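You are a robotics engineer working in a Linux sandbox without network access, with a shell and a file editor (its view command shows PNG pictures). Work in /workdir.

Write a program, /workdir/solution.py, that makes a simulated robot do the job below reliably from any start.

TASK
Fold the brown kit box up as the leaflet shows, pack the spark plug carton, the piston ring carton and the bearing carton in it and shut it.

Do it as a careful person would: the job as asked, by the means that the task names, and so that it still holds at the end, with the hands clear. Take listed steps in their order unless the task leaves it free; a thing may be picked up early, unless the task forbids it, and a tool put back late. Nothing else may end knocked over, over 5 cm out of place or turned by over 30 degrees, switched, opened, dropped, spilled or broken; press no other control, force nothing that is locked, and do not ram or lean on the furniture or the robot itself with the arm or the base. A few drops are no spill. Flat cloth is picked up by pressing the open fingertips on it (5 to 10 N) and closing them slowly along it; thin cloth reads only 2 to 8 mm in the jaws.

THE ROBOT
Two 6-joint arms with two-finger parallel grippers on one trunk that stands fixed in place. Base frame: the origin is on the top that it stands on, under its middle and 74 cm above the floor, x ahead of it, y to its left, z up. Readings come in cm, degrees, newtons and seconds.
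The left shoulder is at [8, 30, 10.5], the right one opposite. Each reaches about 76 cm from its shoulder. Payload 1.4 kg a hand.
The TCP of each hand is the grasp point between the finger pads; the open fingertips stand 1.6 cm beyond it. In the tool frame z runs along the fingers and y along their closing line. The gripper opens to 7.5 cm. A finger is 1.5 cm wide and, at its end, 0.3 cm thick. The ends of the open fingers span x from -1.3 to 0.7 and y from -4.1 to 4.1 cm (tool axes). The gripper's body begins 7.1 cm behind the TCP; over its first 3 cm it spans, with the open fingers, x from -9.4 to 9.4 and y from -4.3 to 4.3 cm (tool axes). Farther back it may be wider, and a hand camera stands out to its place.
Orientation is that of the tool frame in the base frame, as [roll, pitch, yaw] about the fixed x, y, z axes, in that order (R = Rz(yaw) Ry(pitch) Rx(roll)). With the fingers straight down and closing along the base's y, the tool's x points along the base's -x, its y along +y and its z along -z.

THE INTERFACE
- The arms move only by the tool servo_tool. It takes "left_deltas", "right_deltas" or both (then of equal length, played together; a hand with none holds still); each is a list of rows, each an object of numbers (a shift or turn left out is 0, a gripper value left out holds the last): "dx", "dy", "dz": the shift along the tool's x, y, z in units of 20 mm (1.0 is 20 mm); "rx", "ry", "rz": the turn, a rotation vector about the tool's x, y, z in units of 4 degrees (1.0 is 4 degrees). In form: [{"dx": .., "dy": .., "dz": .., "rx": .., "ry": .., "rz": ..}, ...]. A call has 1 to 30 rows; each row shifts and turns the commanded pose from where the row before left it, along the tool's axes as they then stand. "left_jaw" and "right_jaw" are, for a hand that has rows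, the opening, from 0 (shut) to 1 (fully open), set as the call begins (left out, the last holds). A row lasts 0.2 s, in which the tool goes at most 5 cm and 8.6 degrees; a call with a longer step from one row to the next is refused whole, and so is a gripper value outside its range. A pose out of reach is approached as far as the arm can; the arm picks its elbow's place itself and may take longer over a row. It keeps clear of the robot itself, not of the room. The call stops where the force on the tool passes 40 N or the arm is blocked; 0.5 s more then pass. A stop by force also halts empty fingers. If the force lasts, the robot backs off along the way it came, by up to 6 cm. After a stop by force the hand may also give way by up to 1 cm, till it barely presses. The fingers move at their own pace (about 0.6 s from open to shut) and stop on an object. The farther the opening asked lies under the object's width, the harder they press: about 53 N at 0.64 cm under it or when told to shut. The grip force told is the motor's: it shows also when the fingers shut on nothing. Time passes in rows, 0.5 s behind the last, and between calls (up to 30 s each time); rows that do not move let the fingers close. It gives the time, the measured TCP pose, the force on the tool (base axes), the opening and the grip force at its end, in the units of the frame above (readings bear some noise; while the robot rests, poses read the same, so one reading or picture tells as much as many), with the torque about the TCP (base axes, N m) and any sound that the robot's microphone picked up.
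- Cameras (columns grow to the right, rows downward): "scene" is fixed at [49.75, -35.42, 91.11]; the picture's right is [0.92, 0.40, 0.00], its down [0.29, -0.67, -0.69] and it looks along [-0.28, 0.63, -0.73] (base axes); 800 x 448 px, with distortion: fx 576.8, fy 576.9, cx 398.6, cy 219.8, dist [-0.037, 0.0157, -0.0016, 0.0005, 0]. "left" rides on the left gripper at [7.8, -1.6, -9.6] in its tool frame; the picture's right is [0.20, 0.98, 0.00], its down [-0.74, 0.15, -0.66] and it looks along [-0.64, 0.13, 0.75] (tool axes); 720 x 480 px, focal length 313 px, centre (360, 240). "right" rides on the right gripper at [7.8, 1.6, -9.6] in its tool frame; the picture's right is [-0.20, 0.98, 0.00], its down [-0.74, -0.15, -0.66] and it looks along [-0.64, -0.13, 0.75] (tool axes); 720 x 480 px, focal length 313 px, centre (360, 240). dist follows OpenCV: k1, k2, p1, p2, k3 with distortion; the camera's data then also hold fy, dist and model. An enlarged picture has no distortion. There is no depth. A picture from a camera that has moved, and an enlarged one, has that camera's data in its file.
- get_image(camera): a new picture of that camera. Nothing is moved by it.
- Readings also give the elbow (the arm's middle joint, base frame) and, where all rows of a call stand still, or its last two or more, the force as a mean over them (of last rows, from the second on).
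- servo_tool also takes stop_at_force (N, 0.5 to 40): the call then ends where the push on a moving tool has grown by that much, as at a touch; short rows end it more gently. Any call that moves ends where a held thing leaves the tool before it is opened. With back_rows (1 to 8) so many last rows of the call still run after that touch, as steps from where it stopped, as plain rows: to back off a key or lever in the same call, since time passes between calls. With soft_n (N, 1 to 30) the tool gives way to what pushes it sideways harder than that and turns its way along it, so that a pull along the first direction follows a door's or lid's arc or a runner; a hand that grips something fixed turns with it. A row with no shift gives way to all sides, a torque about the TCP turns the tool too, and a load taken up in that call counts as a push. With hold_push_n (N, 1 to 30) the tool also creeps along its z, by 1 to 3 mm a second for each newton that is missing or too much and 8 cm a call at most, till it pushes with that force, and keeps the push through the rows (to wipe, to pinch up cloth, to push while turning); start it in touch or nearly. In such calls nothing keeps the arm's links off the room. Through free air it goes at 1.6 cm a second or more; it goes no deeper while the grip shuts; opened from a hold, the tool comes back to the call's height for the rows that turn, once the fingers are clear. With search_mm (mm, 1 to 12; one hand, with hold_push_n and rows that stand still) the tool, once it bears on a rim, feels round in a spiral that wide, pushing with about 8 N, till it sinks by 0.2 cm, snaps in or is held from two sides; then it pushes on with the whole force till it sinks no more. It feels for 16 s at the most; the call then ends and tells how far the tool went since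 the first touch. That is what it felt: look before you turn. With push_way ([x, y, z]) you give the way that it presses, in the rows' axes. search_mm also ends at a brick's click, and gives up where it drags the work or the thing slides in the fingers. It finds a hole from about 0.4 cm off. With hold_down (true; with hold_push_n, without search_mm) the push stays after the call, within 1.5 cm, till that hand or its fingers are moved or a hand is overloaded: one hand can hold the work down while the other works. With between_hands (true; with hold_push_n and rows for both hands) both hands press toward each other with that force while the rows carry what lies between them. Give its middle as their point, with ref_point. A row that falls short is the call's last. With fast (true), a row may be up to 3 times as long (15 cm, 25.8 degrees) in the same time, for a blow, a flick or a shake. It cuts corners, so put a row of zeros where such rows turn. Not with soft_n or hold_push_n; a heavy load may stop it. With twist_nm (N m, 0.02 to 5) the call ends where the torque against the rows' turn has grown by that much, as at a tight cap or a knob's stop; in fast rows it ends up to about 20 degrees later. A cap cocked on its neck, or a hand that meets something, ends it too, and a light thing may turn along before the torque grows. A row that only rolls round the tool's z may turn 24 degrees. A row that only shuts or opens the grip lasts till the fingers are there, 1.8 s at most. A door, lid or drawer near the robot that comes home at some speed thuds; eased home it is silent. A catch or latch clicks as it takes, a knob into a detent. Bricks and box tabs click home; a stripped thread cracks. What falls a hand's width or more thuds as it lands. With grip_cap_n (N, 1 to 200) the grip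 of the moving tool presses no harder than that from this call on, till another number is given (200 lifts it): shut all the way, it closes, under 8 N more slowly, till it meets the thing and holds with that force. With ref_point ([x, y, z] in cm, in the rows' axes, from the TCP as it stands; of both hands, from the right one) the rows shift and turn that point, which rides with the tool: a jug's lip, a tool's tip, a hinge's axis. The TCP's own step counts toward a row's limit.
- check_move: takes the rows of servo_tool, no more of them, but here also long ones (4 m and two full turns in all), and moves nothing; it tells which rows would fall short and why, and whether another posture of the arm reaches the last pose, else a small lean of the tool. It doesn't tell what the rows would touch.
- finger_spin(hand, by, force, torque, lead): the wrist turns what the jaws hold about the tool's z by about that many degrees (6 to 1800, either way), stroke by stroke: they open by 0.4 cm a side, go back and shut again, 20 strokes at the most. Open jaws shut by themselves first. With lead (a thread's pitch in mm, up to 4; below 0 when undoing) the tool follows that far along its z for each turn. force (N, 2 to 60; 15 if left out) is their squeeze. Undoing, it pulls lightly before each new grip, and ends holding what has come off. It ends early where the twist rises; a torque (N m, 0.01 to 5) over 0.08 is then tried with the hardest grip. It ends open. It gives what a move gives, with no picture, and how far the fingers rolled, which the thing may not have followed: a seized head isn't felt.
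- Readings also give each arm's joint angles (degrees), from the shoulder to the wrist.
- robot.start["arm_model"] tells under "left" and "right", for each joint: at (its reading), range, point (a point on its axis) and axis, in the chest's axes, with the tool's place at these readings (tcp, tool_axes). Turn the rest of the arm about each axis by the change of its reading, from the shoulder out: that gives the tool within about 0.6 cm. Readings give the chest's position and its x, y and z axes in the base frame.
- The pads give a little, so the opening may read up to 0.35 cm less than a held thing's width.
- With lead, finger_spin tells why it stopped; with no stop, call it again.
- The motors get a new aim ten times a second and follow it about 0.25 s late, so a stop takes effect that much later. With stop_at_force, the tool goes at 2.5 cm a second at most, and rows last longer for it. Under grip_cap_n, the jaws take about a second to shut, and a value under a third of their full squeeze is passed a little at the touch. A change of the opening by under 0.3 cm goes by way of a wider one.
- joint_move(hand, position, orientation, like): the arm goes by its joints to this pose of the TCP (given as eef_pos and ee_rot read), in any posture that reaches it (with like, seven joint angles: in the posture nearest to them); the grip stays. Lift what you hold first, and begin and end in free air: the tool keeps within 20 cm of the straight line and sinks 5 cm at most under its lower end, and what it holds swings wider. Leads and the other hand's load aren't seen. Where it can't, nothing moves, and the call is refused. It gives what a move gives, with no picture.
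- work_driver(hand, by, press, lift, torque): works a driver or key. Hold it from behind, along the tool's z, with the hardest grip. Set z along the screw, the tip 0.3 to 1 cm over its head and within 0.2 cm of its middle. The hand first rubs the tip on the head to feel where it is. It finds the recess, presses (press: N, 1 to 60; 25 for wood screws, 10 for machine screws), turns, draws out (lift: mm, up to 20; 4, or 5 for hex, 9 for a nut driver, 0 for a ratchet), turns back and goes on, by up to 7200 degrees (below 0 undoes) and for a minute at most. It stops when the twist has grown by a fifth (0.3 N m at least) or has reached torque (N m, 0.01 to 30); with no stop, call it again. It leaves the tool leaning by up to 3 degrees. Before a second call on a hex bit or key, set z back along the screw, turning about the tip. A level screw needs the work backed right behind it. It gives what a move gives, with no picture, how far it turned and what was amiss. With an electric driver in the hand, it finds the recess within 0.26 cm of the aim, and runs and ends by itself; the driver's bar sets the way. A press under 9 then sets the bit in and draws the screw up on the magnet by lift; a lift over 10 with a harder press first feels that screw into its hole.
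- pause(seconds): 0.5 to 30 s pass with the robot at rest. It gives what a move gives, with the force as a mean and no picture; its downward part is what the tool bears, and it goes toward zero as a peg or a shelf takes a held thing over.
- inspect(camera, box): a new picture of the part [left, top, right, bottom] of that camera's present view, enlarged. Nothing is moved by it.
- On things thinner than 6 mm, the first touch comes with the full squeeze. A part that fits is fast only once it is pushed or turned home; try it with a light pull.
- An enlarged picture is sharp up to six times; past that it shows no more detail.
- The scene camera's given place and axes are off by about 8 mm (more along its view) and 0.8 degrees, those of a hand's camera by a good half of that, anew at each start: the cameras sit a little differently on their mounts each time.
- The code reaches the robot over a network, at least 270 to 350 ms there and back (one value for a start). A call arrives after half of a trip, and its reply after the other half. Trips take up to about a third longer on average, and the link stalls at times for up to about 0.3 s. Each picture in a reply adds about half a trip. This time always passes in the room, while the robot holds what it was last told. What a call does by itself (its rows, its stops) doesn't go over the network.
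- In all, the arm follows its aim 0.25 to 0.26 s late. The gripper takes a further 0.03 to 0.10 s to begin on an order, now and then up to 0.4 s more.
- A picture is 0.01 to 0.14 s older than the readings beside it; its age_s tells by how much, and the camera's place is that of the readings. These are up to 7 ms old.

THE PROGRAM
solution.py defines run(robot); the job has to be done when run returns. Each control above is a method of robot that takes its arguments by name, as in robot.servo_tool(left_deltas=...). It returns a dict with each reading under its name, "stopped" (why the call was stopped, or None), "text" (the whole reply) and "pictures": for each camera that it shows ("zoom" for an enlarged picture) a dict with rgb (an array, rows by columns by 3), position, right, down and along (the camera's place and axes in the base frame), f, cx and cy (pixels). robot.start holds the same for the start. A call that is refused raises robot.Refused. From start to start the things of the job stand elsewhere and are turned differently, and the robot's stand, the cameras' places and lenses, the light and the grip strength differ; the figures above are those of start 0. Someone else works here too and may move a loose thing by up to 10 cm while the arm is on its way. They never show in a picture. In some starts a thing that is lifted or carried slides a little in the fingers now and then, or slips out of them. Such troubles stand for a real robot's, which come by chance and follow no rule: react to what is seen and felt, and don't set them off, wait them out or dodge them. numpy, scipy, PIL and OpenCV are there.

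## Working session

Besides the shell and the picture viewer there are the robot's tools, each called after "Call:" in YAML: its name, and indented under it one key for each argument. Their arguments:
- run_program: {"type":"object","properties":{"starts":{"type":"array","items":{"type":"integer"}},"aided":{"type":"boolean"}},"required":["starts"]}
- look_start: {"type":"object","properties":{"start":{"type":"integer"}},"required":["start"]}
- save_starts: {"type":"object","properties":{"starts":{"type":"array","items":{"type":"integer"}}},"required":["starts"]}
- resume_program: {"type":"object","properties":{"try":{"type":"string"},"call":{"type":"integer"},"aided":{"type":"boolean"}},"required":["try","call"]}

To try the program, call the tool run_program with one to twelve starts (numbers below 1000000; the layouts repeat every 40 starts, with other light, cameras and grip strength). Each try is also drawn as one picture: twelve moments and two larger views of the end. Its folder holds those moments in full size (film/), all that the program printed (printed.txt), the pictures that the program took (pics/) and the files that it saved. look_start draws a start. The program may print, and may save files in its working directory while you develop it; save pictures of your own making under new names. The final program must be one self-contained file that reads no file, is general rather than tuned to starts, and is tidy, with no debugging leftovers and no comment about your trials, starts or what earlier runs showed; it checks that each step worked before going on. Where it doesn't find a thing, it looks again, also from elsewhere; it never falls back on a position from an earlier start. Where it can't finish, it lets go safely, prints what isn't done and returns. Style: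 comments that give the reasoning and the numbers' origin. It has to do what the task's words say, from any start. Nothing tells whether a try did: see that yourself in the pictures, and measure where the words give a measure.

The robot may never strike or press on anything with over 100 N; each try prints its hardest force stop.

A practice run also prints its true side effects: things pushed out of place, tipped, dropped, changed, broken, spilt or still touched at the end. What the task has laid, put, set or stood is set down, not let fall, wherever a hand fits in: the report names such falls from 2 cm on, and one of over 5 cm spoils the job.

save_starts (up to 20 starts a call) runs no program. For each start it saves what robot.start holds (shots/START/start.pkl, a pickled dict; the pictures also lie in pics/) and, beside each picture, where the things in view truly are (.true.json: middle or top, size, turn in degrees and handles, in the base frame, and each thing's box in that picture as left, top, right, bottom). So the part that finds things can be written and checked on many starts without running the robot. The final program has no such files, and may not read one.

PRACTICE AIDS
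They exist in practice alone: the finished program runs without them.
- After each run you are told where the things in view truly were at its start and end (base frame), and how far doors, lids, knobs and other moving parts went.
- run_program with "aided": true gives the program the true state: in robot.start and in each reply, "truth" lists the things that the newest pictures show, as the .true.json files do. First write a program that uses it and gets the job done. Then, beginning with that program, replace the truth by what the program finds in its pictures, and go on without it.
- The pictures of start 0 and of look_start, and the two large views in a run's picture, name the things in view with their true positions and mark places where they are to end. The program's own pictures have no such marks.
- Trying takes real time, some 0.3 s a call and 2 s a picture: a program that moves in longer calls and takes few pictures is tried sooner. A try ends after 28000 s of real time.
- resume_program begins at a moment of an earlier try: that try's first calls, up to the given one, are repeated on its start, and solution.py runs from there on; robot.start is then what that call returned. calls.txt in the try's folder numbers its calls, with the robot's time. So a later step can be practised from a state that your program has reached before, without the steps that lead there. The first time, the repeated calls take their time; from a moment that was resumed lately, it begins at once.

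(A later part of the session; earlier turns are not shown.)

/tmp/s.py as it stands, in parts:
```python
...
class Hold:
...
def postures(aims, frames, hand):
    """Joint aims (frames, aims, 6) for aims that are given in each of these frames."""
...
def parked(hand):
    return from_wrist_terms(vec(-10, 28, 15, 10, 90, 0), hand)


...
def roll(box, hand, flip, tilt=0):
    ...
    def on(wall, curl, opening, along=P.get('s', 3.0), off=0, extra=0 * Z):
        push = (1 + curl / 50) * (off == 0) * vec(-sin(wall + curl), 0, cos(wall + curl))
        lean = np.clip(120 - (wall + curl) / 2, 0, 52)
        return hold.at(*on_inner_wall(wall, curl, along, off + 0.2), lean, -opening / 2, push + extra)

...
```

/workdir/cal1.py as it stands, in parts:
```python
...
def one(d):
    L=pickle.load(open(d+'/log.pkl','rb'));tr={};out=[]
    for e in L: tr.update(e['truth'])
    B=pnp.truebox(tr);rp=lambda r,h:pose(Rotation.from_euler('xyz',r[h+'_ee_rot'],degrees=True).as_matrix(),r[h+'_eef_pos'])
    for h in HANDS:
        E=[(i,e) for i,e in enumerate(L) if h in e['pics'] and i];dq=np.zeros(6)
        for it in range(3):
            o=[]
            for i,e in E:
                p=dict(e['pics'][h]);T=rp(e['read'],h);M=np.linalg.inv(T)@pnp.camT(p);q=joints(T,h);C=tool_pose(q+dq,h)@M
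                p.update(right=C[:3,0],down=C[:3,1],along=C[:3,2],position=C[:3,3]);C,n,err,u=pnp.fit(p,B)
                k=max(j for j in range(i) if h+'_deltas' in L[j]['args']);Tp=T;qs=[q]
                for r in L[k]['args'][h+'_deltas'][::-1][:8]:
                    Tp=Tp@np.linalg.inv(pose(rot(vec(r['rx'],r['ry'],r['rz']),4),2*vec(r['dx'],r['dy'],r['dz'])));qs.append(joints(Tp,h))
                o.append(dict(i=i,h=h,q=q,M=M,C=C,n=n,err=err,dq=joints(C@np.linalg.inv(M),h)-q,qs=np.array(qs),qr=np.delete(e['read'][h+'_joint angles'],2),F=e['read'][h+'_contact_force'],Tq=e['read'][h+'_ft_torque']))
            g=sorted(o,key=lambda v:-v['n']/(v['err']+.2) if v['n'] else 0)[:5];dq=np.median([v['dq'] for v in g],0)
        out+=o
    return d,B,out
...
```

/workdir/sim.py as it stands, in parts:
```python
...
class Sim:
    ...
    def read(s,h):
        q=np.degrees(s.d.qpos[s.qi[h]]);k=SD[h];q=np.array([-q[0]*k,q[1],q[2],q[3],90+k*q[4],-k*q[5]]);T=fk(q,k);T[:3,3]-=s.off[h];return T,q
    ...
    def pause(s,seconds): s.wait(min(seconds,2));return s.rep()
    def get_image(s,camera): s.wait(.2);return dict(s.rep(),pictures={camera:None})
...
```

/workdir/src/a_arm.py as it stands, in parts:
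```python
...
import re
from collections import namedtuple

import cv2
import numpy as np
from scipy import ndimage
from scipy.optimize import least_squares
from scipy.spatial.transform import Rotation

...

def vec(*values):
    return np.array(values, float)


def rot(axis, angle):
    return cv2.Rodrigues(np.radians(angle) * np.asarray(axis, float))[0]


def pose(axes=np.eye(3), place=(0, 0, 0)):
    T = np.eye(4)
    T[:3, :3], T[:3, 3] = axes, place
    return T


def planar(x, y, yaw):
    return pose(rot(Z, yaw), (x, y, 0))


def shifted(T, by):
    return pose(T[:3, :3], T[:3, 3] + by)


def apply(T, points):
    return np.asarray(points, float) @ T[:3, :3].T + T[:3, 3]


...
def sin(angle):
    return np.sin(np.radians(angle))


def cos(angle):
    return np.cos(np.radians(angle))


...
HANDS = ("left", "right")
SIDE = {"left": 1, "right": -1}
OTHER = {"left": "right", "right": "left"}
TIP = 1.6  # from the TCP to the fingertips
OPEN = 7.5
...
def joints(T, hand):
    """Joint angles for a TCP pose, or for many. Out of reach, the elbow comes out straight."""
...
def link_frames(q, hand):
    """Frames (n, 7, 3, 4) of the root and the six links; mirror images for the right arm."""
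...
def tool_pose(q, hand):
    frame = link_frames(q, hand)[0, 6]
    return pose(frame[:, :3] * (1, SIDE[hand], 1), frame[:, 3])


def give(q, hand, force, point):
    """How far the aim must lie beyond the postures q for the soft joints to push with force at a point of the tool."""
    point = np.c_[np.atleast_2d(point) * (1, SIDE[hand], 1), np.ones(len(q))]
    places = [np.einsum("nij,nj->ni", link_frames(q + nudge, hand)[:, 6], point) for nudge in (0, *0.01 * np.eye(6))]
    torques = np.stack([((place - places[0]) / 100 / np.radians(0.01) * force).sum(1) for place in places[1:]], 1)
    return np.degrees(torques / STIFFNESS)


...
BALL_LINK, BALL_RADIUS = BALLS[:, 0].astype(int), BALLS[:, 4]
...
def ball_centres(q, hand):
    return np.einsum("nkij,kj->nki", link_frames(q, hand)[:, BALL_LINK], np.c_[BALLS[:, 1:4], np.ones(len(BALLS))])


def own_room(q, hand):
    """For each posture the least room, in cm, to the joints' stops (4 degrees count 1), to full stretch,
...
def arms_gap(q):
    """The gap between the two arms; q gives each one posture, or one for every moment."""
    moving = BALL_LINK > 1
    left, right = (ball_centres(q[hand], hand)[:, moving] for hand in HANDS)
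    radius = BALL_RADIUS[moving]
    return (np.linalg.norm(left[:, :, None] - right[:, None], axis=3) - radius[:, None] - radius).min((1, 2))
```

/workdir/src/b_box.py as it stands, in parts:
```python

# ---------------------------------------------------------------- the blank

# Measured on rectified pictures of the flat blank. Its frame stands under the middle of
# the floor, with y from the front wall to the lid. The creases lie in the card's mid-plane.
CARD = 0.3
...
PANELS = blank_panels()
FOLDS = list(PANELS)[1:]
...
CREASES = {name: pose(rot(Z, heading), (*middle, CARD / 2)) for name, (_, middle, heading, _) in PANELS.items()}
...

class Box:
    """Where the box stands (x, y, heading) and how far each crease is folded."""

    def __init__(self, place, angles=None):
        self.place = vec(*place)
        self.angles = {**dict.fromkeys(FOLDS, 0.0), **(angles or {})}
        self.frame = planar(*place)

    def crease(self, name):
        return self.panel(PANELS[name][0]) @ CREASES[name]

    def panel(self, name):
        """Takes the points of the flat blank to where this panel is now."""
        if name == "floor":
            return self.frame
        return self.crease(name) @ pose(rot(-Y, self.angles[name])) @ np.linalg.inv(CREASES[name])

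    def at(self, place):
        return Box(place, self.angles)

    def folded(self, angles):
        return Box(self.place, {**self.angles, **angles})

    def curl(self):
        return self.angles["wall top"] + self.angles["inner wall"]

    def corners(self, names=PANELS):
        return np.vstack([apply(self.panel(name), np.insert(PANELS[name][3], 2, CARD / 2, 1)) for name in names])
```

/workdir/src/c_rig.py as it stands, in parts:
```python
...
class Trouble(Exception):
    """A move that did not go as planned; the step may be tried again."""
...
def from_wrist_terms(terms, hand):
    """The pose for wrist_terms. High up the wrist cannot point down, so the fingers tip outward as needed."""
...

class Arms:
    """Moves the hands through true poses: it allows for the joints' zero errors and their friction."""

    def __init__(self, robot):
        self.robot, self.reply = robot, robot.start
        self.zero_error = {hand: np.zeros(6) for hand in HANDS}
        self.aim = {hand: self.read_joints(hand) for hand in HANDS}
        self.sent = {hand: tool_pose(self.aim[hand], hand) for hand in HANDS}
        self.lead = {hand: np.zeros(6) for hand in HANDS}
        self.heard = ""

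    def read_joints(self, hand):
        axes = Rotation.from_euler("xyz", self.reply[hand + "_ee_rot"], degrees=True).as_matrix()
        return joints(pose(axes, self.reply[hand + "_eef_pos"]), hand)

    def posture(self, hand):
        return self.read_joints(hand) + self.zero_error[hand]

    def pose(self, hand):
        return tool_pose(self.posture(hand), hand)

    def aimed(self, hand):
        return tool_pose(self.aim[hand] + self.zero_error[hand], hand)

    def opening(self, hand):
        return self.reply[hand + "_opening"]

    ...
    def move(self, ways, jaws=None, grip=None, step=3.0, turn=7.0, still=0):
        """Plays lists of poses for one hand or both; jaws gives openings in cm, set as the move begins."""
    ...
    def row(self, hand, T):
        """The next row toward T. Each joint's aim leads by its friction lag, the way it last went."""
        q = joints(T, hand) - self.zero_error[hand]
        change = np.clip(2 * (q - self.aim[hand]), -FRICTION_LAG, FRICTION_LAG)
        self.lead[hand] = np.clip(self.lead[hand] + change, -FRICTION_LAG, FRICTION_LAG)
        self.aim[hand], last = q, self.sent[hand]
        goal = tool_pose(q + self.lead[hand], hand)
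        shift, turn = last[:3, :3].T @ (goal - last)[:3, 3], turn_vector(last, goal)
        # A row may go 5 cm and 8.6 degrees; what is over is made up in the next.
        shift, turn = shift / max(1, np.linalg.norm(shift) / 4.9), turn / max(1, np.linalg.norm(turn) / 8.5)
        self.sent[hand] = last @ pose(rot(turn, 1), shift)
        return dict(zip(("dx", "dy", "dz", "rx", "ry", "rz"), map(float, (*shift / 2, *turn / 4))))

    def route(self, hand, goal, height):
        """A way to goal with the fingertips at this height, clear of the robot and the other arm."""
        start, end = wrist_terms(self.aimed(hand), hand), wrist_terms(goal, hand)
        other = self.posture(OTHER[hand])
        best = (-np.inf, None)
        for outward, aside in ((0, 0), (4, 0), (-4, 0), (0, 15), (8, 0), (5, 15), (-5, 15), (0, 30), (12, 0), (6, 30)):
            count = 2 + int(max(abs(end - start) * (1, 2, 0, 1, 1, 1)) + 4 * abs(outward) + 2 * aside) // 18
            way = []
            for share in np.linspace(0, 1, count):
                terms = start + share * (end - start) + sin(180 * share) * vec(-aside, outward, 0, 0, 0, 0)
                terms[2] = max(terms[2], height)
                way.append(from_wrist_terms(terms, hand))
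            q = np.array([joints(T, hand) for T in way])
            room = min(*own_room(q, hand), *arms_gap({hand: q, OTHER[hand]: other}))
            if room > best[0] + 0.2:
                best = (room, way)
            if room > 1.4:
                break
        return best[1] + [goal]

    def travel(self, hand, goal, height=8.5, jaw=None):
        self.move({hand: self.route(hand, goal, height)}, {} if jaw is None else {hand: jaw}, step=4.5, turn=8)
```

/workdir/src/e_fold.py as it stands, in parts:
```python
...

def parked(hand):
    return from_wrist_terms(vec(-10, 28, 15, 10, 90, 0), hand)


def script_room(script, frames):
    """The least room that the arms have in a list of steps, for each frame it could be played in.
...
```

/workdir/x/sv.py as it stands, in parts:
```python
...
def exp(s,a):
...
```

View /workdir/v/a.png

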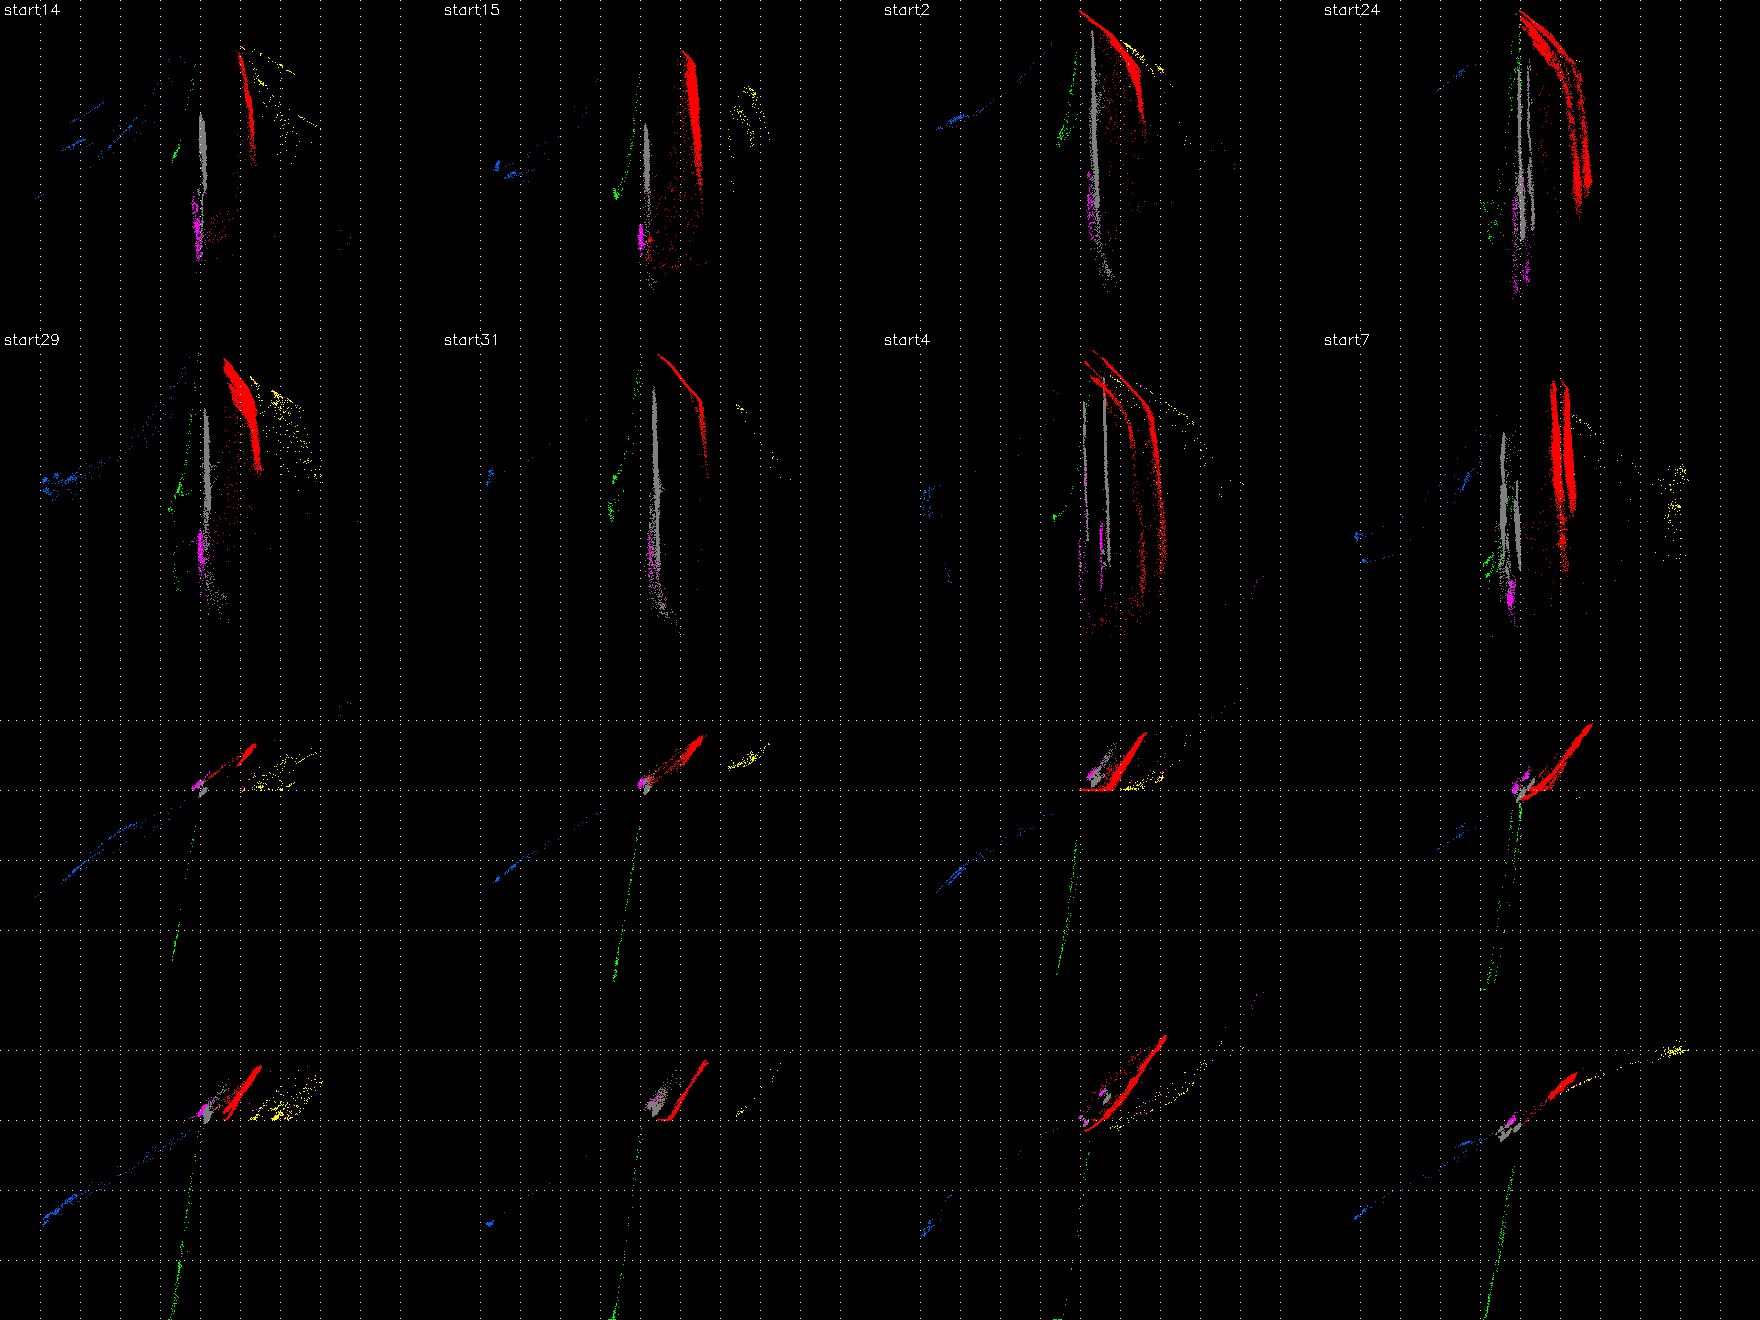

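```bash
cd /workdir && cp -r src old/src6 && python3 - <<'E'
s=open('src/a_arm.py').read()
s=s.replace("from collections import namedtuple\n","from collections import namedtuple\nfrom functools import cached_property, partial\n").replace("from scipy.optimize import least_squares\n","")
s=s.replace('''def shifted(T, by):
    return pose(T[:3, :3], T[:3, 3] + by)
''','''def misplaced(error):
    """The pose for a shift and a rotation vector."""
    return pose(rot(error[3:], 1), error[:3])
''')
s=s.replace('''def vec(*values):
    return np.array(values, float)
''','''def vec(*values):
    return np.array(values, float)


def choices(*lists):
    return list(itertools.product(*lists))
''')
s=s.replace('''def give(q, hand''','''def sag(q):
    """How far the arm's weight bends the joints beyond their readings; fitted to pictures of the flat blank."""
    lever = sin(q[1:4].sum())
    return vec(0, 0.5 * sin(q[1]), 0.3 * lever, 0.8 * lever, 0.4 * cos(q[4]), 0)


def true_pose(q, errors, hand):
    """The TCP for read joint angles, given the errors of the six joints' zeros and of the root's place."""
    return misplaced(errors[6:12]) @ tool_pose(q + errors[:6] + sag(q), hand)


def reading_for(T, errors, hand):
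    q = joints(np.linalg.inv(misplaced(errors[6:12])) @ T, hand) - errors[:6]
    return q - sag(q)


def give(q, hand''')
s+='''

def finger_room(T, opening, points):
    """How far the nearest point lies outside the fingers: wedges, straight toward the camera and slanted away from it."""
    x, y, z = apply(np.linalg.inv(T), points).T
    back, outside = TIP - z, abs(y) - opening / 2
    return np.max([-back, x - 0.7, -0.7 * (x + 0.6 + 0.9 * back), -outside, outside - 0.3 - 0.25 * back], 0).min()
'''
open('src/a_arm.py','w').write(s)

s=open('src/b_box.py').read()
s=s[:s.index('class Box:')].replace('- the blank','- the things')+'''def within(outline, points, margin=0):
    along = np.roll(outline, -1, 0) - outline
    outward = along[:, ::-1] * (1, -1) / np.linalg.norm(along, axis=1)[:, None]
    return (points @ outward.T < (outline * outward).sum(1) + margin).all(-1)


def edge_samples():
    """Points every 5 mm round each panel: the panel's number, the point, the way out and the crease there, or 0."""
    samples = []
    for number, (*_, outline) in enumerate(PANELS.values()):
        for start, end in zip(outline, np.roll(outline, -1, 0)):
            length = np.linalg.norm(end - start)
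            outward = (end - start)[::-1] * (1, -1) / length
            for point in np.linspace(start, end, int(2 * length) + 1)[1:-1]:
                on_tab = point[1] < -17.9 and 3.1 < abs(point[0]) < 7
                crease = [max(number, other) for other, panel in enumerate(PANELS.values())
                          if within(panel[3], point + 0.05 * outward)]
                if not on_tab:
                    samples.append((number, (*point, CARD / 2, 1), (*outward, 0, 0), sum(crease)))
    return map(np.array, zip(*samples))


EDGE_PANEL, EDGE_POINT, EDGE_OUTWARD, EDGE_CREASE = edge_samples()


class Box:
    """Where the box stands (x, y, heading) and how far each crease is folded."""
    colour, level = "brown", CARD

    def __init__(self, place, angles=None):
        self.place = vec(*place)
        self.angles = {**dict.fromkeys(FOLDS, 0.0), **(angles or {})}
        self.frame = planar(*place)

    @cached_property
    def panels(self):
        """For each panel the pose that takes the points of the flat blank to where they are now."""
        panels = {"floor": self.frame}
        for name in FOLDS:
            fold = CREASES[name] @ pose(rot(-Y, self.angles[name])) @ np.linalg.inv(CREASES[name])
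            panels[name] = panels[PANELS[name][0]] @ fold
        return panels

    def crease(self, name):
        return self.panels[PANELS[name][0]] @ CREASES[name]

    def at(self, place):
        return Box(place, self.angles)

    def folded(self, angles):
        return Box(self.place, {**self.angles, **angles})

    def pieces(self, names=PANELS):
        return [apply(self.panels[name], np.insert(PANELS[name][3], 2, CARD / 2, 1)) for name in names]

    def edge_points(self, panel=EDGE_PANEL, points=EDGE_POINT):
        return np.einsum("nij,nj->ni", vec(*self.panels.values())[panel, :3], points)


class Block:
    """The tray or a carton; foot is the height that it lies at."""

    def __init__(self, colour, size, place=(26, 0, 0), foot=0.3):
        self.colour, self.size, self.place, self.foot = colour, vec(*size), vec(*place), foot
        self.frame, self.level = planar(*place), foot + size[2] / 2

    def at(self, place):
        return Block(self.colour, self.size, place, self.foot)

    def pieces(self, count=2):
        steps = np.linspace(-0.5, 0.5, count)
        return [apply(self.frame, choices(steps, steps, (0, 1)) * self.size + self.foot * Z)]

    def distance(self, points):
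        return (abs(apply(np.linalg.inv(self.frame), points)) - self.size / 2)[..., :2].max(-1)


TRAY = Block("black", (13, 25, 1), foot=0)
CARTONS = {"spark plug carton": Block("yellow", (8.6, 2.2, 2.2)),
           "piston ring carton": Block("blue", (5.6, 5.6, 1.7)),
           "bearing carton": Block("green", (4.4, 3.4, 2))}
'''
open('src/b_box.py','w').write(s)

s=open('src/c_rig.py').read()
s=s.replace('''it allows for the joints' zero errors and their friction''','''it allows for the arms' errors and the joints' friction''')
s=s.replace("self.zero_error = {hand: np.zeros(6) for hand in HANDS}","self.errors = {hand: np.zeros(12) for hand in HANDS}")
s=s.replace("return self.read_joints(hand) + self.zero_error[hand]","return joints(self.pose(hand), hand)")
s=s.replace("return tool_pose(self.posture(hand), hand)","return true_pose(self.read_joints(hand), self.errors[hand], hand)")
s=s.replace("return tool_pose(self.aim[hand] + self.zero_error[hand], hand)","return true_pose(self.aim[hand], self.errors[hand], hand)")
s=s.replace("q = joints(T, hand) - self.zero_error[hand]","q = reading_for(T, self.errors[hand], hand)")
s=s.replace('''        self.heard = ""
''','''        self.heard = ""
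        self.safe_height = 9
''')
s=s.replace('''    def route(self, hand, goal, height):
        """A way to goal with the fingertips at this height, clear of the robot and the other arm."""''','''    def route(self, hand, goal):
        """A way to goal with the fingertips at a safe height, and its room to the robot and the other arm."""''')
s=s.replace("max(terms[2], height)","max(terms[2], self.safe_height)").replace("return best[1] + [goal]","return best[1] + [goal], best[0]")
s=s[:s.index('    def travel')]+'''    def travel(self, hand, goal, jaw=None):
        self.move({hand: self.route(hand, goal)[0]}, {} if jaw is None else {hand: jaw}, step=4.5, turn=8)

    def park(self, hand):
        if abs(joints(parked(hand), hand) - self.posture(hand)).max() > 5:
            self.travel(hand, parked(hand))
'''
s=s.replace('''class Arms:''','''def parked(hand):
    return from_wrist_terms(vec(-10, 28, 15, 10, 90, 0), hand)


class Arms:''')
open('src/c_rig.py','w').write(s)
E
cat > src/d_sight.py <<'E'


# ---------------------------------------------------------------- pictures

# Corners of a finger and of the gripper's body in the tool frame, to blank them out of the hand's own pictures.
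FINGER = vec(*[(x, y, TIP - back) for x, thick, back in (
    (0.7, 0.4, 0), (-0.7, 0.4, 0), (0.8, 2, 5.6), (-5.9, 1, 5.6), (0.8, 2, 8.7), (-8, 2, 8.7)) for y in (0, thick)])
PALM = vec(*choices((-9.4, 1), (-4.5, 4.5), (-6.8, -11)))


def drawn(pieces, shape):
    mask = np.zeros(shape, np.uint8)
    for corners in pieces:
        cv2.fillConvexPoly(mask, cv2.convexHull((16 * corners).astype(np.int32)), 1, shift=4)
    return mask


def sampled(image, pixels):
    return cv2.remap(image, pixels.astype(np.float32), None, cv2.INTER_LINEAR)


def ramp(values, middle, width):
    return np.clip((values - middle) / width, -1, 1)


def bench_colour(rgb):
    """Nearly all that is not bench is warmer than it, so the bench lies low in the order of warmth."""
    colours = rgb[::4, ::4].reshape(-1, 3) + 3.0
    colours = colours[(colours.max(1) < 235) & (colours.max(1) > 60)]
    colours /= colours.mean(1, keepdims=True)
    order = np.argsort(colours[:, 0] - colours[:, 2])
    return np.median(colours[order[len(order) // 7:len(order) // 3]], 0)


class Lens:
    """A hand's camera as it is said to sit on the tool."""

    def __init__(self, picture, tool):
        axes = Rotation.from_matrix(np.c_[picture["right"], picture["down"], picture["along"]]).as_matrix()
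        self.mount = np.linalg.inv(tool) @ pose(axes, picture["position"])
        self.focal, self.centre = picture["f"], vec(picture["cx"], picture["cy"]) - 0.5
        self.shape = picture["rgb"].shape[:2]

    def pixels(self, points):
        return points[..., :2] / np.maximum(points[..., 2:], 0.5) * self.focal + self.centre

    def past_gripper(self, opening):
        finger = FINGER + opening / 2 * Y
        parts = [self.pixels(apply(np.linalg.inv(self.mount), part)) for part in (PALM, finger, finger * (1, -1, 1))]
        return cv2.erode(1 - drawn(parts, self.shape), np.ones((27, 27)))


class View:
    """One picture. Free is where the robot does not show in it."""

    def __init__(self, rgb, lens, grey, arms, hand):
        self.rgb = cv2.GaussianBlur(rgb.astype(np.float32), (0, 0), 0.8)
        self.lens, self.grey, self.hand, self.reading = lens, grey, hand, arms.read_joints(hand)
        self.camera, self.colours = arms.pose(hand) @ lens.mount, {}
        self.free = lens.past_gripper(arms.opening(hand))
        for arm in HANDS:
            centres = apply(np.linalg.inv(self.camera), ball_centres(arms.posture(arm), arm)[0])
            for centre, radius, link in zip(centres, BALL_RADIUS, BALL_LINK):
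                if centre[2] > max(radius, np.hypot(*centre[:2]) / 2) and (arm != hand or link < 4):
                    size = 1.15 * radius * lens.focal * np.linalg.norm(centre) / centre[2] ** 2
                    cv2.circle(self.free, lens.pixels(centre).astype(int).tolist(), int(size), 0, -1)
        self.free = cv2.erode(self.free, np.ones((9, 9)), borderValue=0)

    def pixels(self, points):
        return self.lens.pixels((points - self.camera[:3, 3]) @ self.camera[:3, :3])

    def shows(self, colour):
        """For each pixel, from -1 (not this colour) to 1; 0 where it cannot tell. With the bench taken as grey,
        card has a warmth of 0.12 or more in any light until it is overexposed."""
        if colour not in self.colours:
            balanced = (self.rgb + 3) / self.grey
            red, green, blue = np.moveaxis(balanced / balanced.sum(2, keepdims=True), 2, 0)
            signs = {"brown": np.maximum(ramp(red - blue, 0.06, 0.03), ramp(self.rgb[..., 0], 249, 15)),
                     "yellow": ramp(np.minimum(red, 2 * green - red) - blue, 0.085, 0.04),
                     "blue": ramp(np.minimum(blue - red, 2 * (blue - green)), 0.05, 0.03),
                     "green": ramp(green - np.maximum(red, blue), 0.035, 0.02)}
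            if colour == "black":
                plain = np.float32(self.free * (np.max(list(signs.values()), 0) < 0))
                light = np.log(self.rgb.sum(2) + 10)
                around = cv2.blur(light * plain, (201, 201)) / (cv2.blur(plain, (201, 201)) + 1e-6)
                sign = np.where(plain, ramp(around - light, 0.08, 0.1), -0.3 * signs["brown"])
            else:
                sign = signs[colour]
            if colour != "brown":  # closes up the cartons' print
                sign = cv2.morphologyEx(sign, cv2.MORPH_CLOSE, np.ones((9, 9)))
            self.colours[colour] = np.float32(sign * self.free)
        return self.colours[colour]

    def edges_of(self, box):
        """The edge samples in sight, each on the face that is turned to the camera: their panels,
        their places on the blank, their pixels and the way out of the panel in the picture."""
        to_panels = np.linalg.inv(vec(*box.panels.values()))
        eyes = to_panels[:, :3] @ self.camera[:, 3] - CARD / 2 * Z
        inner = eyes[EDGE_PANEL, 2] > 0
        points = EDGE_POINT - 0.12 * (inner & (EDGE_CREASE > 0))[:, None] * EDGE_OUTWARD
        points[:, 2] = CARD * inner
        places = box.edge_points(EDGE_PANEL, points)
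        pixels = self.pixels(places)
        seen = (sampled(self.free, pixels[None])[0] > 0) & (vec(90, *box.angles.values())[EDGE_CREASE] > 45)
        for number, (to_panel, eye, panel) in enumerate(zip(to_panels, eyes, PANELS.values())):
            local = apply(to_panel, places[seen]) - CARD / 2 * Z
            share = local[:, 2] / (local[:, 2] - eye[2])
            crossing = (local + share[:, None] * (eye - local))[:, :2]
            seen[seen] = (EDGE_PANEL[seen] == number) | (abs(share - 0.5) > 0.5) | ~within(panel[3], crossing, 0.1)
        panel, points, pixels, outward = EDGE_PANEL[seen], points[seen], pixels[seen], EDGE_OUTWARD[seen] / 100
        along, out = (self.pixels(box.edge_points(panel, points + way)) - pixels
                      for way in (outward[:, (1, 0, 2, 3)] * (-1, 1, 0, 0), outward))
        normals = along[:, ::-1] * (1, -1) / np.linalg.norm(along, axis=1)[:, None]
        return panel, points, pixels, normals * np.sign((normals * out).sum(1))[:, None]

    def nearest_edges(self, pixels, normals, reach):
        """How far along each normal the clearest edge near by lies, and how clear it is, from 0 to 1.
        Cut edges and slits are dark, so a step to the darker counts more."""
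        steps = np.arange(-reach - 2, reach + 2.1, 0.5)
        profiles = sampled(self.rgb, np.clip(pixels[:, None] + normals[:, None] * steps[:, None],
                                             0, np.flip(self.free.shape) - 1))
        slopes = (profiles[:, 4:] - profiles[:, :-4]) / (profiles[..., 0].mean(1)[:, None, None] + 50)
        strength = np.linalg.norm(slopes, axis=2) * np.where(slopes[..., 0] < 0, 1, 0.5)
        peaks = (strength * (strength == ndimage.maximum_filter1d(strength, 5)))[:, 2:-2]
        best = np.argmax(peaks ** 0.5 * np.exp(-0.7 * (steps[4:-4] / reach) ** 2), 1)
        return steps[4:-4][best], ramp(peaks[np.arange(len(best)), best], 0.06, 0.03) / 2 + 0.5

    def likeness(self, box):
        """Square centimetres of card that the box would explain, and edge samples borne out, less those that are not."""
        covered = drawn(map(self.pixels, box.pieces()), self.free.shape)
        scale = np.linalg.norm((self.camera - box.frame)[:3, 3]) / self.lens.focal
        area = cv2.mean(self.shows("brown"), covered)[0] * cv2.countNonZero(covered) * scale ** 2
        *_, pixels, normals = self.edges_of(box)
        if not len(pixels):
            return area
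        offsets, clear = self.nearest_edges(pixels, normals, 3)
        return area + np.sum(clear / (1 + (offsets / 3) ** 2) - 0.4)


def locate(views, thing, spread, turns, cell):
    """Where, within spread of its place, the thing covers most of its colour and has least of it round about,
    and how well, up to 1. The pictures are laid flat on the bench for that, in square cells."""
    reach = int(np.linalg.norm(np.vstack(thing.pieces()) - thing.frame[:3, 3], axis=1).max() * 1.2 / cell) + 8
    count = int(spread / cell)
    steps = cell * np.arange(-count - reach, count + reach + 1)
    middle = vec(*thing.place[:2], thing.level)
    cells = middle + np.stack([*np.meshgrid(steps, steps), np.zeros((len(steps),) * 2)], 2)
    scores = np.zeros((len(turns), 2 * count + 1, 2 * count + 1), np.float32)
    for view in views:
        flat = sampled(view.shows(thing.colour), view.pixels(cells))
        # In a wide search the line of sight is not known yet; then the thing is taken as seen from above.
        eye = view.camera[:3, 3] - middle if spread < 20 else 1000 * Z
        for score, turn in zip(scores, turns):
            rays = [piece - middle - eye for piece in thing.at(thing.place + turn * Z).pieces()]
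            shape = drawn([(eye + ray * eye[2] / np.maximum(-ray[:, 2:], 1))[:, :2] / cell + reach for ray in rays],
                          (2 * reach + 1,) * 2)
            pattern = 2 * np.float32(shape) - cv2.dilate(shape, np.ones((5, 5)))
            score += cv2.matchTemplate(flat, pattern / abs(pattern).sum(), cv2.TM_CCORR)
    turn, y, x = np.unravel_index(np.argmax(scores), scores.shape)
    return thing.at(thing.place + ((x - count) * cell, (y - count) * cell, turns[turn])), scores.max()


def best_angles(view, box, names):
    """Tries each of these creases through its range, with a little favour for the angle that was expected."""
    expected = box.angles
    for name in names + names[:-1]:
        low = -45 if "ear" in name else -3
        box = max((box.folded({name: angle}) for angle in (box.angles[name], *range(low, 126, 3))),
                  key=lambda each: view.likeness(each) - min(abs(each.angles[name] - expected[name]) / 8, 4))
    return box


# ---------------------------------------------------------------- keeping track

# What is estimated. For each arm the errors of its joints' zeros, of its root and of its camera's seat;
# the box's place and folds; and the play of the joints in the newest picture.
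ARM = {"left": slice(0, 18), "right": slice(18, 36)}
PLACE, ANGLES, PLAY = slice(36, 39), slice(39, 53), slice(53, 59)
ARM_ERRORS = (1, 1, 1, 2.2, 2.2, 3) + (0.5,) * 3 + (0.6,) * 3 + (0.4,) * 3 + (0.3,) * 3
Fit = namedtuple("Fit", "state covariance box seen borne surprise")


def view_postures():
    """A spread of postures for looking; the wrist's pitch is drawn in place of its joint."""
    q = np.random.default_rng(0).uniform((-45, -20, 30, -15, 40, -100), (85, 70, 135, 55, 140, 100), (30000, 6))
    q[:, 3] = 180 - q[:, 1:4].sum(1)
    q = q[own_room(q, "left") > 2.5]
    return q, link_frames(q, "left")[:, 6, 2] @ vec(0, 0, TIP, 1)


class Eyes:
    """Finds things with the hands' cameras. Every picture of the box also tells of the arms' errors, which a
    Kalman filter gathers, so the hands get more exact as the work goes on."""

    def __init__(self, arms):
        self.arms = arms
        self.state, self.covariance = np.zeros(PLAY.stop), np.diag(vec(*2 * ARM_ERRORS, *23 * (1,)) ** 2)
        self.postures, self.heights = view_postures()
        first = arms.robot.start["pictures"]
        self.lenses = {hand: Lens(first[hand], arms.sent[hand]) for hand in HANDS}
        self.first_pictures = {hand: [first[hand]["rgb"]] for hand in HANDS}
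        self.greys = {}

    def aim_view(self, view, state):
        errors = state[ARM[view.hand]]
        view.camera = true_pose(view.reading + state[PLAY], errors, view.hand) @ view.lens.mount @ misplaced(errors[12:])

    def picture(self, hand):
        self.arms.reply = self.arms.robot.pause(seconds=0.5)
        picture = self.arms.robot.get_image(camera=hand)["pictures"][hand]
        pictures = self.first_pictures[hand]
        if len(pictures) < 7 and self.arms.opening(hand) > OPEN - 0.1:
            pictures.append(picture["rgb"])
            self.greys[hand] = np.median([bench_colour(rgb) for rgb in pictures], 0)
            if len(pictures) == 7:
                self.seat_camera(hand)
        lens = Lens(picture, tool_pose(self.arms.read_joints(hand), hand))
        view = View(picture["rgb"], lens, self.greys[hand], self.arms, hand)
        self.state[PLAY] = 0
        self.aim_view(view, self.state)
        return view

    def seat_camera(self, hand):
        """Learns how the camera sits from the fingertips: their outline is what all pictures have in common."""
        slopes = [ndimage.gaussian_gradient_magnitude(np.log(rgb.mean(2) + 10), 0.8) for rgb in self.first_pictures[hand]]
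        labels = ndimage.label(np.median(slopes, 0) > 0.035, np.ones((3, 3)))[0]
        outline = np.argwhere((labels > 0) & (np.bincount(labels.ravel())[labels] > 200))[:, ::-1]
        lens = self.lenses[hand]

        def tips(state):
            return lens.pixels(apply(np.linalg.inv(lens.mount @ misplaced(state[ARM[hand]][12:])),
                                     [(0.6, y, TIP) for y in (-3.85, 3.85)]))

        found = []
        for tip in tips(self.state):
            near = outline[abs(outline - tip).max(1) < 35]
            found.append(near[near[:, 1] < near[0, 1] + 3].mean(0) if len(near) else tip + 99)
        miss = (found - tips(self.state)).ravel()
        slope = np.array([(tips(self.state + nudge) - tips(self.state)).ravel() / 0.01 for nudge in 0.01 * np.eye(PLAY.stop)]).T
        weight = np.linalg.inv(slope @ self.covariance @ slope.T + 4 * np.eye(4))
        if miss @ weight @ miss < 25:
            gain = self.covariance @ slope.T @ weight
            self.believe(self.state + gain @ miss, self.covariance - gain @ slope @ self.covariance)

    def believe(self, state, covariance):
        self.state, self.covariance = state, covariance
        self.arms.errors = {hand: state[ARM[hand]] for hand in HANDS}

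    def forget(self, part, spread):
        """Takes a part of the state as known to within spread, whatever was seen before."""
        index = np.arange(PLAY.stop)[part]
        self.covariance[index] = self.covariance[:, index] = 0
        self.covariance[index, index] = np.square(spread)

    def best_view(self, hand, points, weights, used, variety):
        """The worth and the posture of the best view of weighted points: from above, near at hand,
        past the other arm, and unlike the postures used."""
        arms, lens, other = self.arms, self.lenses[hand], OTHER[hand]
        q = self.postures[self.heights > arms.safe_height + 1]
        if apply(arms.pose(hand), TIP * Z)[2] > arms.safe_height:
            q = np.vstack([q, arms.posture(hand)])
        cameras = link_frames(q, hand)[:, 6] * (1, SIDE[hand], 1, 1) @ lens.mount
        rays = points - cameras[:, None, :, 3]
        lengths = np.linalg.norm(rays, axis=2)
        pixels = np.clip(lens.pixels(rays @ cameras[:, :, :3]), 0, np.flip(lens.shape) - 1).astype(int)
        free = cv2.erode(lens.past_gripper(arms.opening(hand)), np.ones((21, 21)), borderValue=0)
        seen = (free[pixels[..., 1], pixels[..., 0]] * np.clip(-3 * rays[..., 2] / lengths - 0.9, 0, 1)
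                * np.minimum(1, 32 / lengths) * weights / np.sum(weights))
        cost = abs(q - arms.posture(hand)).max(1) / 700
        if used:
            cost -= variety * np.minimum(np.linalg.norm((q[:, None] - used) * (1, 1, 1, 1, 1, 0.6), axis=2).min(1) / 90, 1)
        best = np.argsort(cost - seen.sum(1))[:300]
        balls = ball_centres(arms.posture(other), other) - cameras[best, None, :, 3]
        along = np.clip(rays[best] @ balls.transpose(0, 2, 1) / lengths[best, :, None] ** 2, 0, 1)
        hidden = (np.linalg.norm(along[..., None] * rays[best, :, None] - balls[:, None], axis=3) < BALL_RADIUS + 1).any(2)
        worth = (seen[best] * ~hidden).sum(1) - cost[best] - 9 * (arms_gap({hand: q[best], other: arms.posture(other)}) < 5)
        return worth.max(), q[best[np.argmax(worth)]], hand

    def view_of(self, points, weights=None, hands=HANDS, used=None, variety=0.4):
        """Brings a camera to where it sees the points. A hand that is still low over the work either
        takes the picture or gets out of it."""
        arms, used = self.arms, {} if used is None else used
        weights = np.ones(len(points)) if weights is None else weights
        low = [hand for hand in HANDS if apply(arms.pose(hand), TIP * Z)[2] < arms.safe_height + 0.6]

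        def best(hands):
            return max((self.best_view(hand, points, weights, used.get(hand), variety) for hand in hands),
                       key=lambda view: view[0] + 0.1 * (view[2] in low))

        _, q, hand = best(hands)
        if OTHER[hand] in low or arms.route(hand, tool_pose(q, hand))[1] < 1:
            arms.park(OTHER[hand])
            q = best([hand])[1]
        if abs(q - arms.posture(hand)).max() > 0.1:
            arms.travel(hand, tool_pose(q, hand))
        used.setdefault(hand, []).append(q)
        return self.picture(hand)

    def survey(self):
        """Pictures of all that the arms can reach of the bench."""
        points, views = vec(*choices(range(12, 41, 4), range(-62, 63, 4), [0])), []
        weights = np.ones(len(points))
        for hand in 3 * HANDS:
            views.append(self.view_of(points, weights * (1 + (points[:, 1] * SIDE[hand] > 0)), [hand]))
            weights[sampled(views[-1].free, views[-1].pixels(points)[None])[0] > 0] /= 8
        return views

    def fit(self, view, box, mean, reaches, skipped=()):
        """Draws the box's edges to those of the picture, searching less widely each round (Gauss-Newton)."""
        state, prior = self.state.copy(), np.linalg.inv(self.covariance)
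        state[PLACE], state[ANGLES] = box.place, list(box.angles.values())
        mean = mean.copy()
        mean[ANGLES] = state[ANGLES]
        varied = np.r_[ARM[view.hand], PLACE.start:PLAY.stop]

        def box_for(state):
            self.aim_view(view, state)
            return Box(state[PLACE], dict(zip(FOLDS, state[ANGLES])))

        for reach in reaches:
            panel, points, pixels, normals = view.edges_of(box_for(state))
            if len(panel) < 40:
                return None
            offsets, clear = view.nearest_edges(pixels, normals, reach)
            slopes = np.zeros((len(panel), len(state)))
            for index in varied:
                nudged = box_for(state + 0.01 * (np.arange(len(state)) == index))
                slopes[:, index] = ((view.pixels(nudged.edge_points(panel, points)) - pixels) * normals).sum(1) / 0.01
            # Neighbouring samples err alike, so each counts as if it were 2.5 pixels off.
            weights = clear / (1 + (3 * offsets / reach) ** 2) / max(2.5, reach / 2) ** 2
            weights[np.isin(panel, [FOLDS.index(name) + 1 for name in skipped])] = 0
            covariance = np.linalg.inv(prior + slopes.T * weights @ slopes)
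            state += covariance @ (slopes.T @ (weights * offsets) + prior @ (mean - state))
        seen, borne = (np.bincount(panel, each, len(PANELS)) for each in (None, clear * (abs(offsets) < 2.1)))
        miss = (state - mean) * (np.arange(len(state)) < PLACE.stop)
        return Fit(state, covariance, box_for(state), seen, borne, miss @ prior @ miss)

    def match(self, view, guesses, names, spread):
        """The best fit that starts from one of the guesses; names are the creases that may have changed a lot."""
        self.forget(PLAY, 0.25)
        fits = []
        for guess in guesses:
            self.forget(ANGLES, [10 if name in names else 0.3 + min(abs(angle) / 15, 2) for name, angle in guess.angles.items()])
            self.aim_view(view, self.state)
            mean = self.state.copy()
            mean[PLACE] = guess.place
            box = locate([view], guess, spread, np.arange(-3 * spread, 3 * spread + 1, 3), 0.5)[0] if spread else guess
            fit = self.fit(view, box, mean, (20, 14, 9, 6, 4), names)
            fit = fit and self.fit(view, best_angles(view, fit.box, names), mean, (6, 4, 3, 3))
            if fit:
                fits.append((view.likeness(fit.box), fit))
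                if fit.borne.sum() > 0.75 * fit.seen.sum() and not doubtful(fit, names):
                    break
        return max(fits, key=lambda pair: pair[0])[1] if fits else None

    def find_box(self, guesses, names=(), hands=HANDS, count=1):
        """Looks, from count sides or more, till the box's place and the named creases are sure."""
        used, names, good = {}, list(names), 0
        self.forget(PLACE, (10, 10, 30))
        for attempt in range(count + 5):
            if attempt - good == 3:
                guesses = [self.search(guesses[0]), *guesses]
                names = names or [name for name in FOLDS if guesses[0].angles[name] > 8]
                self.forget(PLACE, (10, 10, 30))
            wanted = np.isin(EDGE_PANEL, [FOLDS.index(name) + 1 for name in names])[EDGE_CREASE == 0][::5]
            view = self.view_of(guesses[0].edge_points()[EDGE_CREASE == 0][::5], wanted + 0.7 * wanted.mean() + 0.01,
                                [hands[attempt % len(hands)]] if count > 1 else hands, used)
            for spread in (0, 12):
                fit = self.match(view, guesses, names, spread)
                if fit and fit.borne.sum() > 0.62 * fit.seen.sum() and fit.surprise < 40:
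                    self.believe(fit.state, fit.covariance)
                    names, good = doubtful(fit, names), good + 1
                    guesses = [fit.box.folded({name: guess.angles[name] for name in names}) for guess in guesses[:1 + 2 * bool(names)]]
                    if good >= count + 2 * bool(names):
                        return fit.box
                    break
            else:
                self.forget(PLACE, (10, 10, 30))
        raise Trouble("the box is not to be seen")

    def search(self, thing, views=None):
        """Roughly where a thing is on the bench."""
        size = np.ptp(np.vstack(thing.pieces()), axis=0).max()
        return locate(views or self.survey(), thing.at((26, 0, 0)), 66, np.arange(-180, 180, 10), 0.5 + size / 70)[0]

    def find_block(self, block, tumbled=False):
        """Looks where the tray or a carton was last, then from another side, then all over the bench."""
        used = {}
        for attempt in range(5):
            if attempt in (2, 4):
                block = self.search(block)
            around = Block(block.colour, block.size + (7, 7, 0), block.place)
            view = self.view_of(around.pieces(4)[0], used=used)
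            found, score = locate([view], block, 14, np.arange(-90, 90, 10), 0.4)
            sizes = [np.roll(block.size, shift) for shift in range(3 if tumbled else 1)]
            turns = np.arange(-90, 90, 2) if tumbled else np.arange(-12, 13, 1.5)
            found, score = max((locate([view], Block(block.colour, size, found.place, block.foot), 1.5, turns, 0.15)
                                for size in sizes), key=lambda pair: pair[1])
            if score > 0.6:
                return found
            if score > 0.3:
                block = found
        raise Trouble(f"the {block.colour} thing is not to be seen")


def doubtful(fit, names):
    """The creases whose angle the picture does not settle."""
    spreads = np.sqrt(np.diag(fit.covariance)[ANGLES])
    return [name for name, spread, seen, borne in zip(FOLDS, spreads, fit.seen[1:], fit.borne[1:])
            if name in names and (spread > 3 or borne < max(8, 0.55 * seen))]
E
```

```text
(no output)
```

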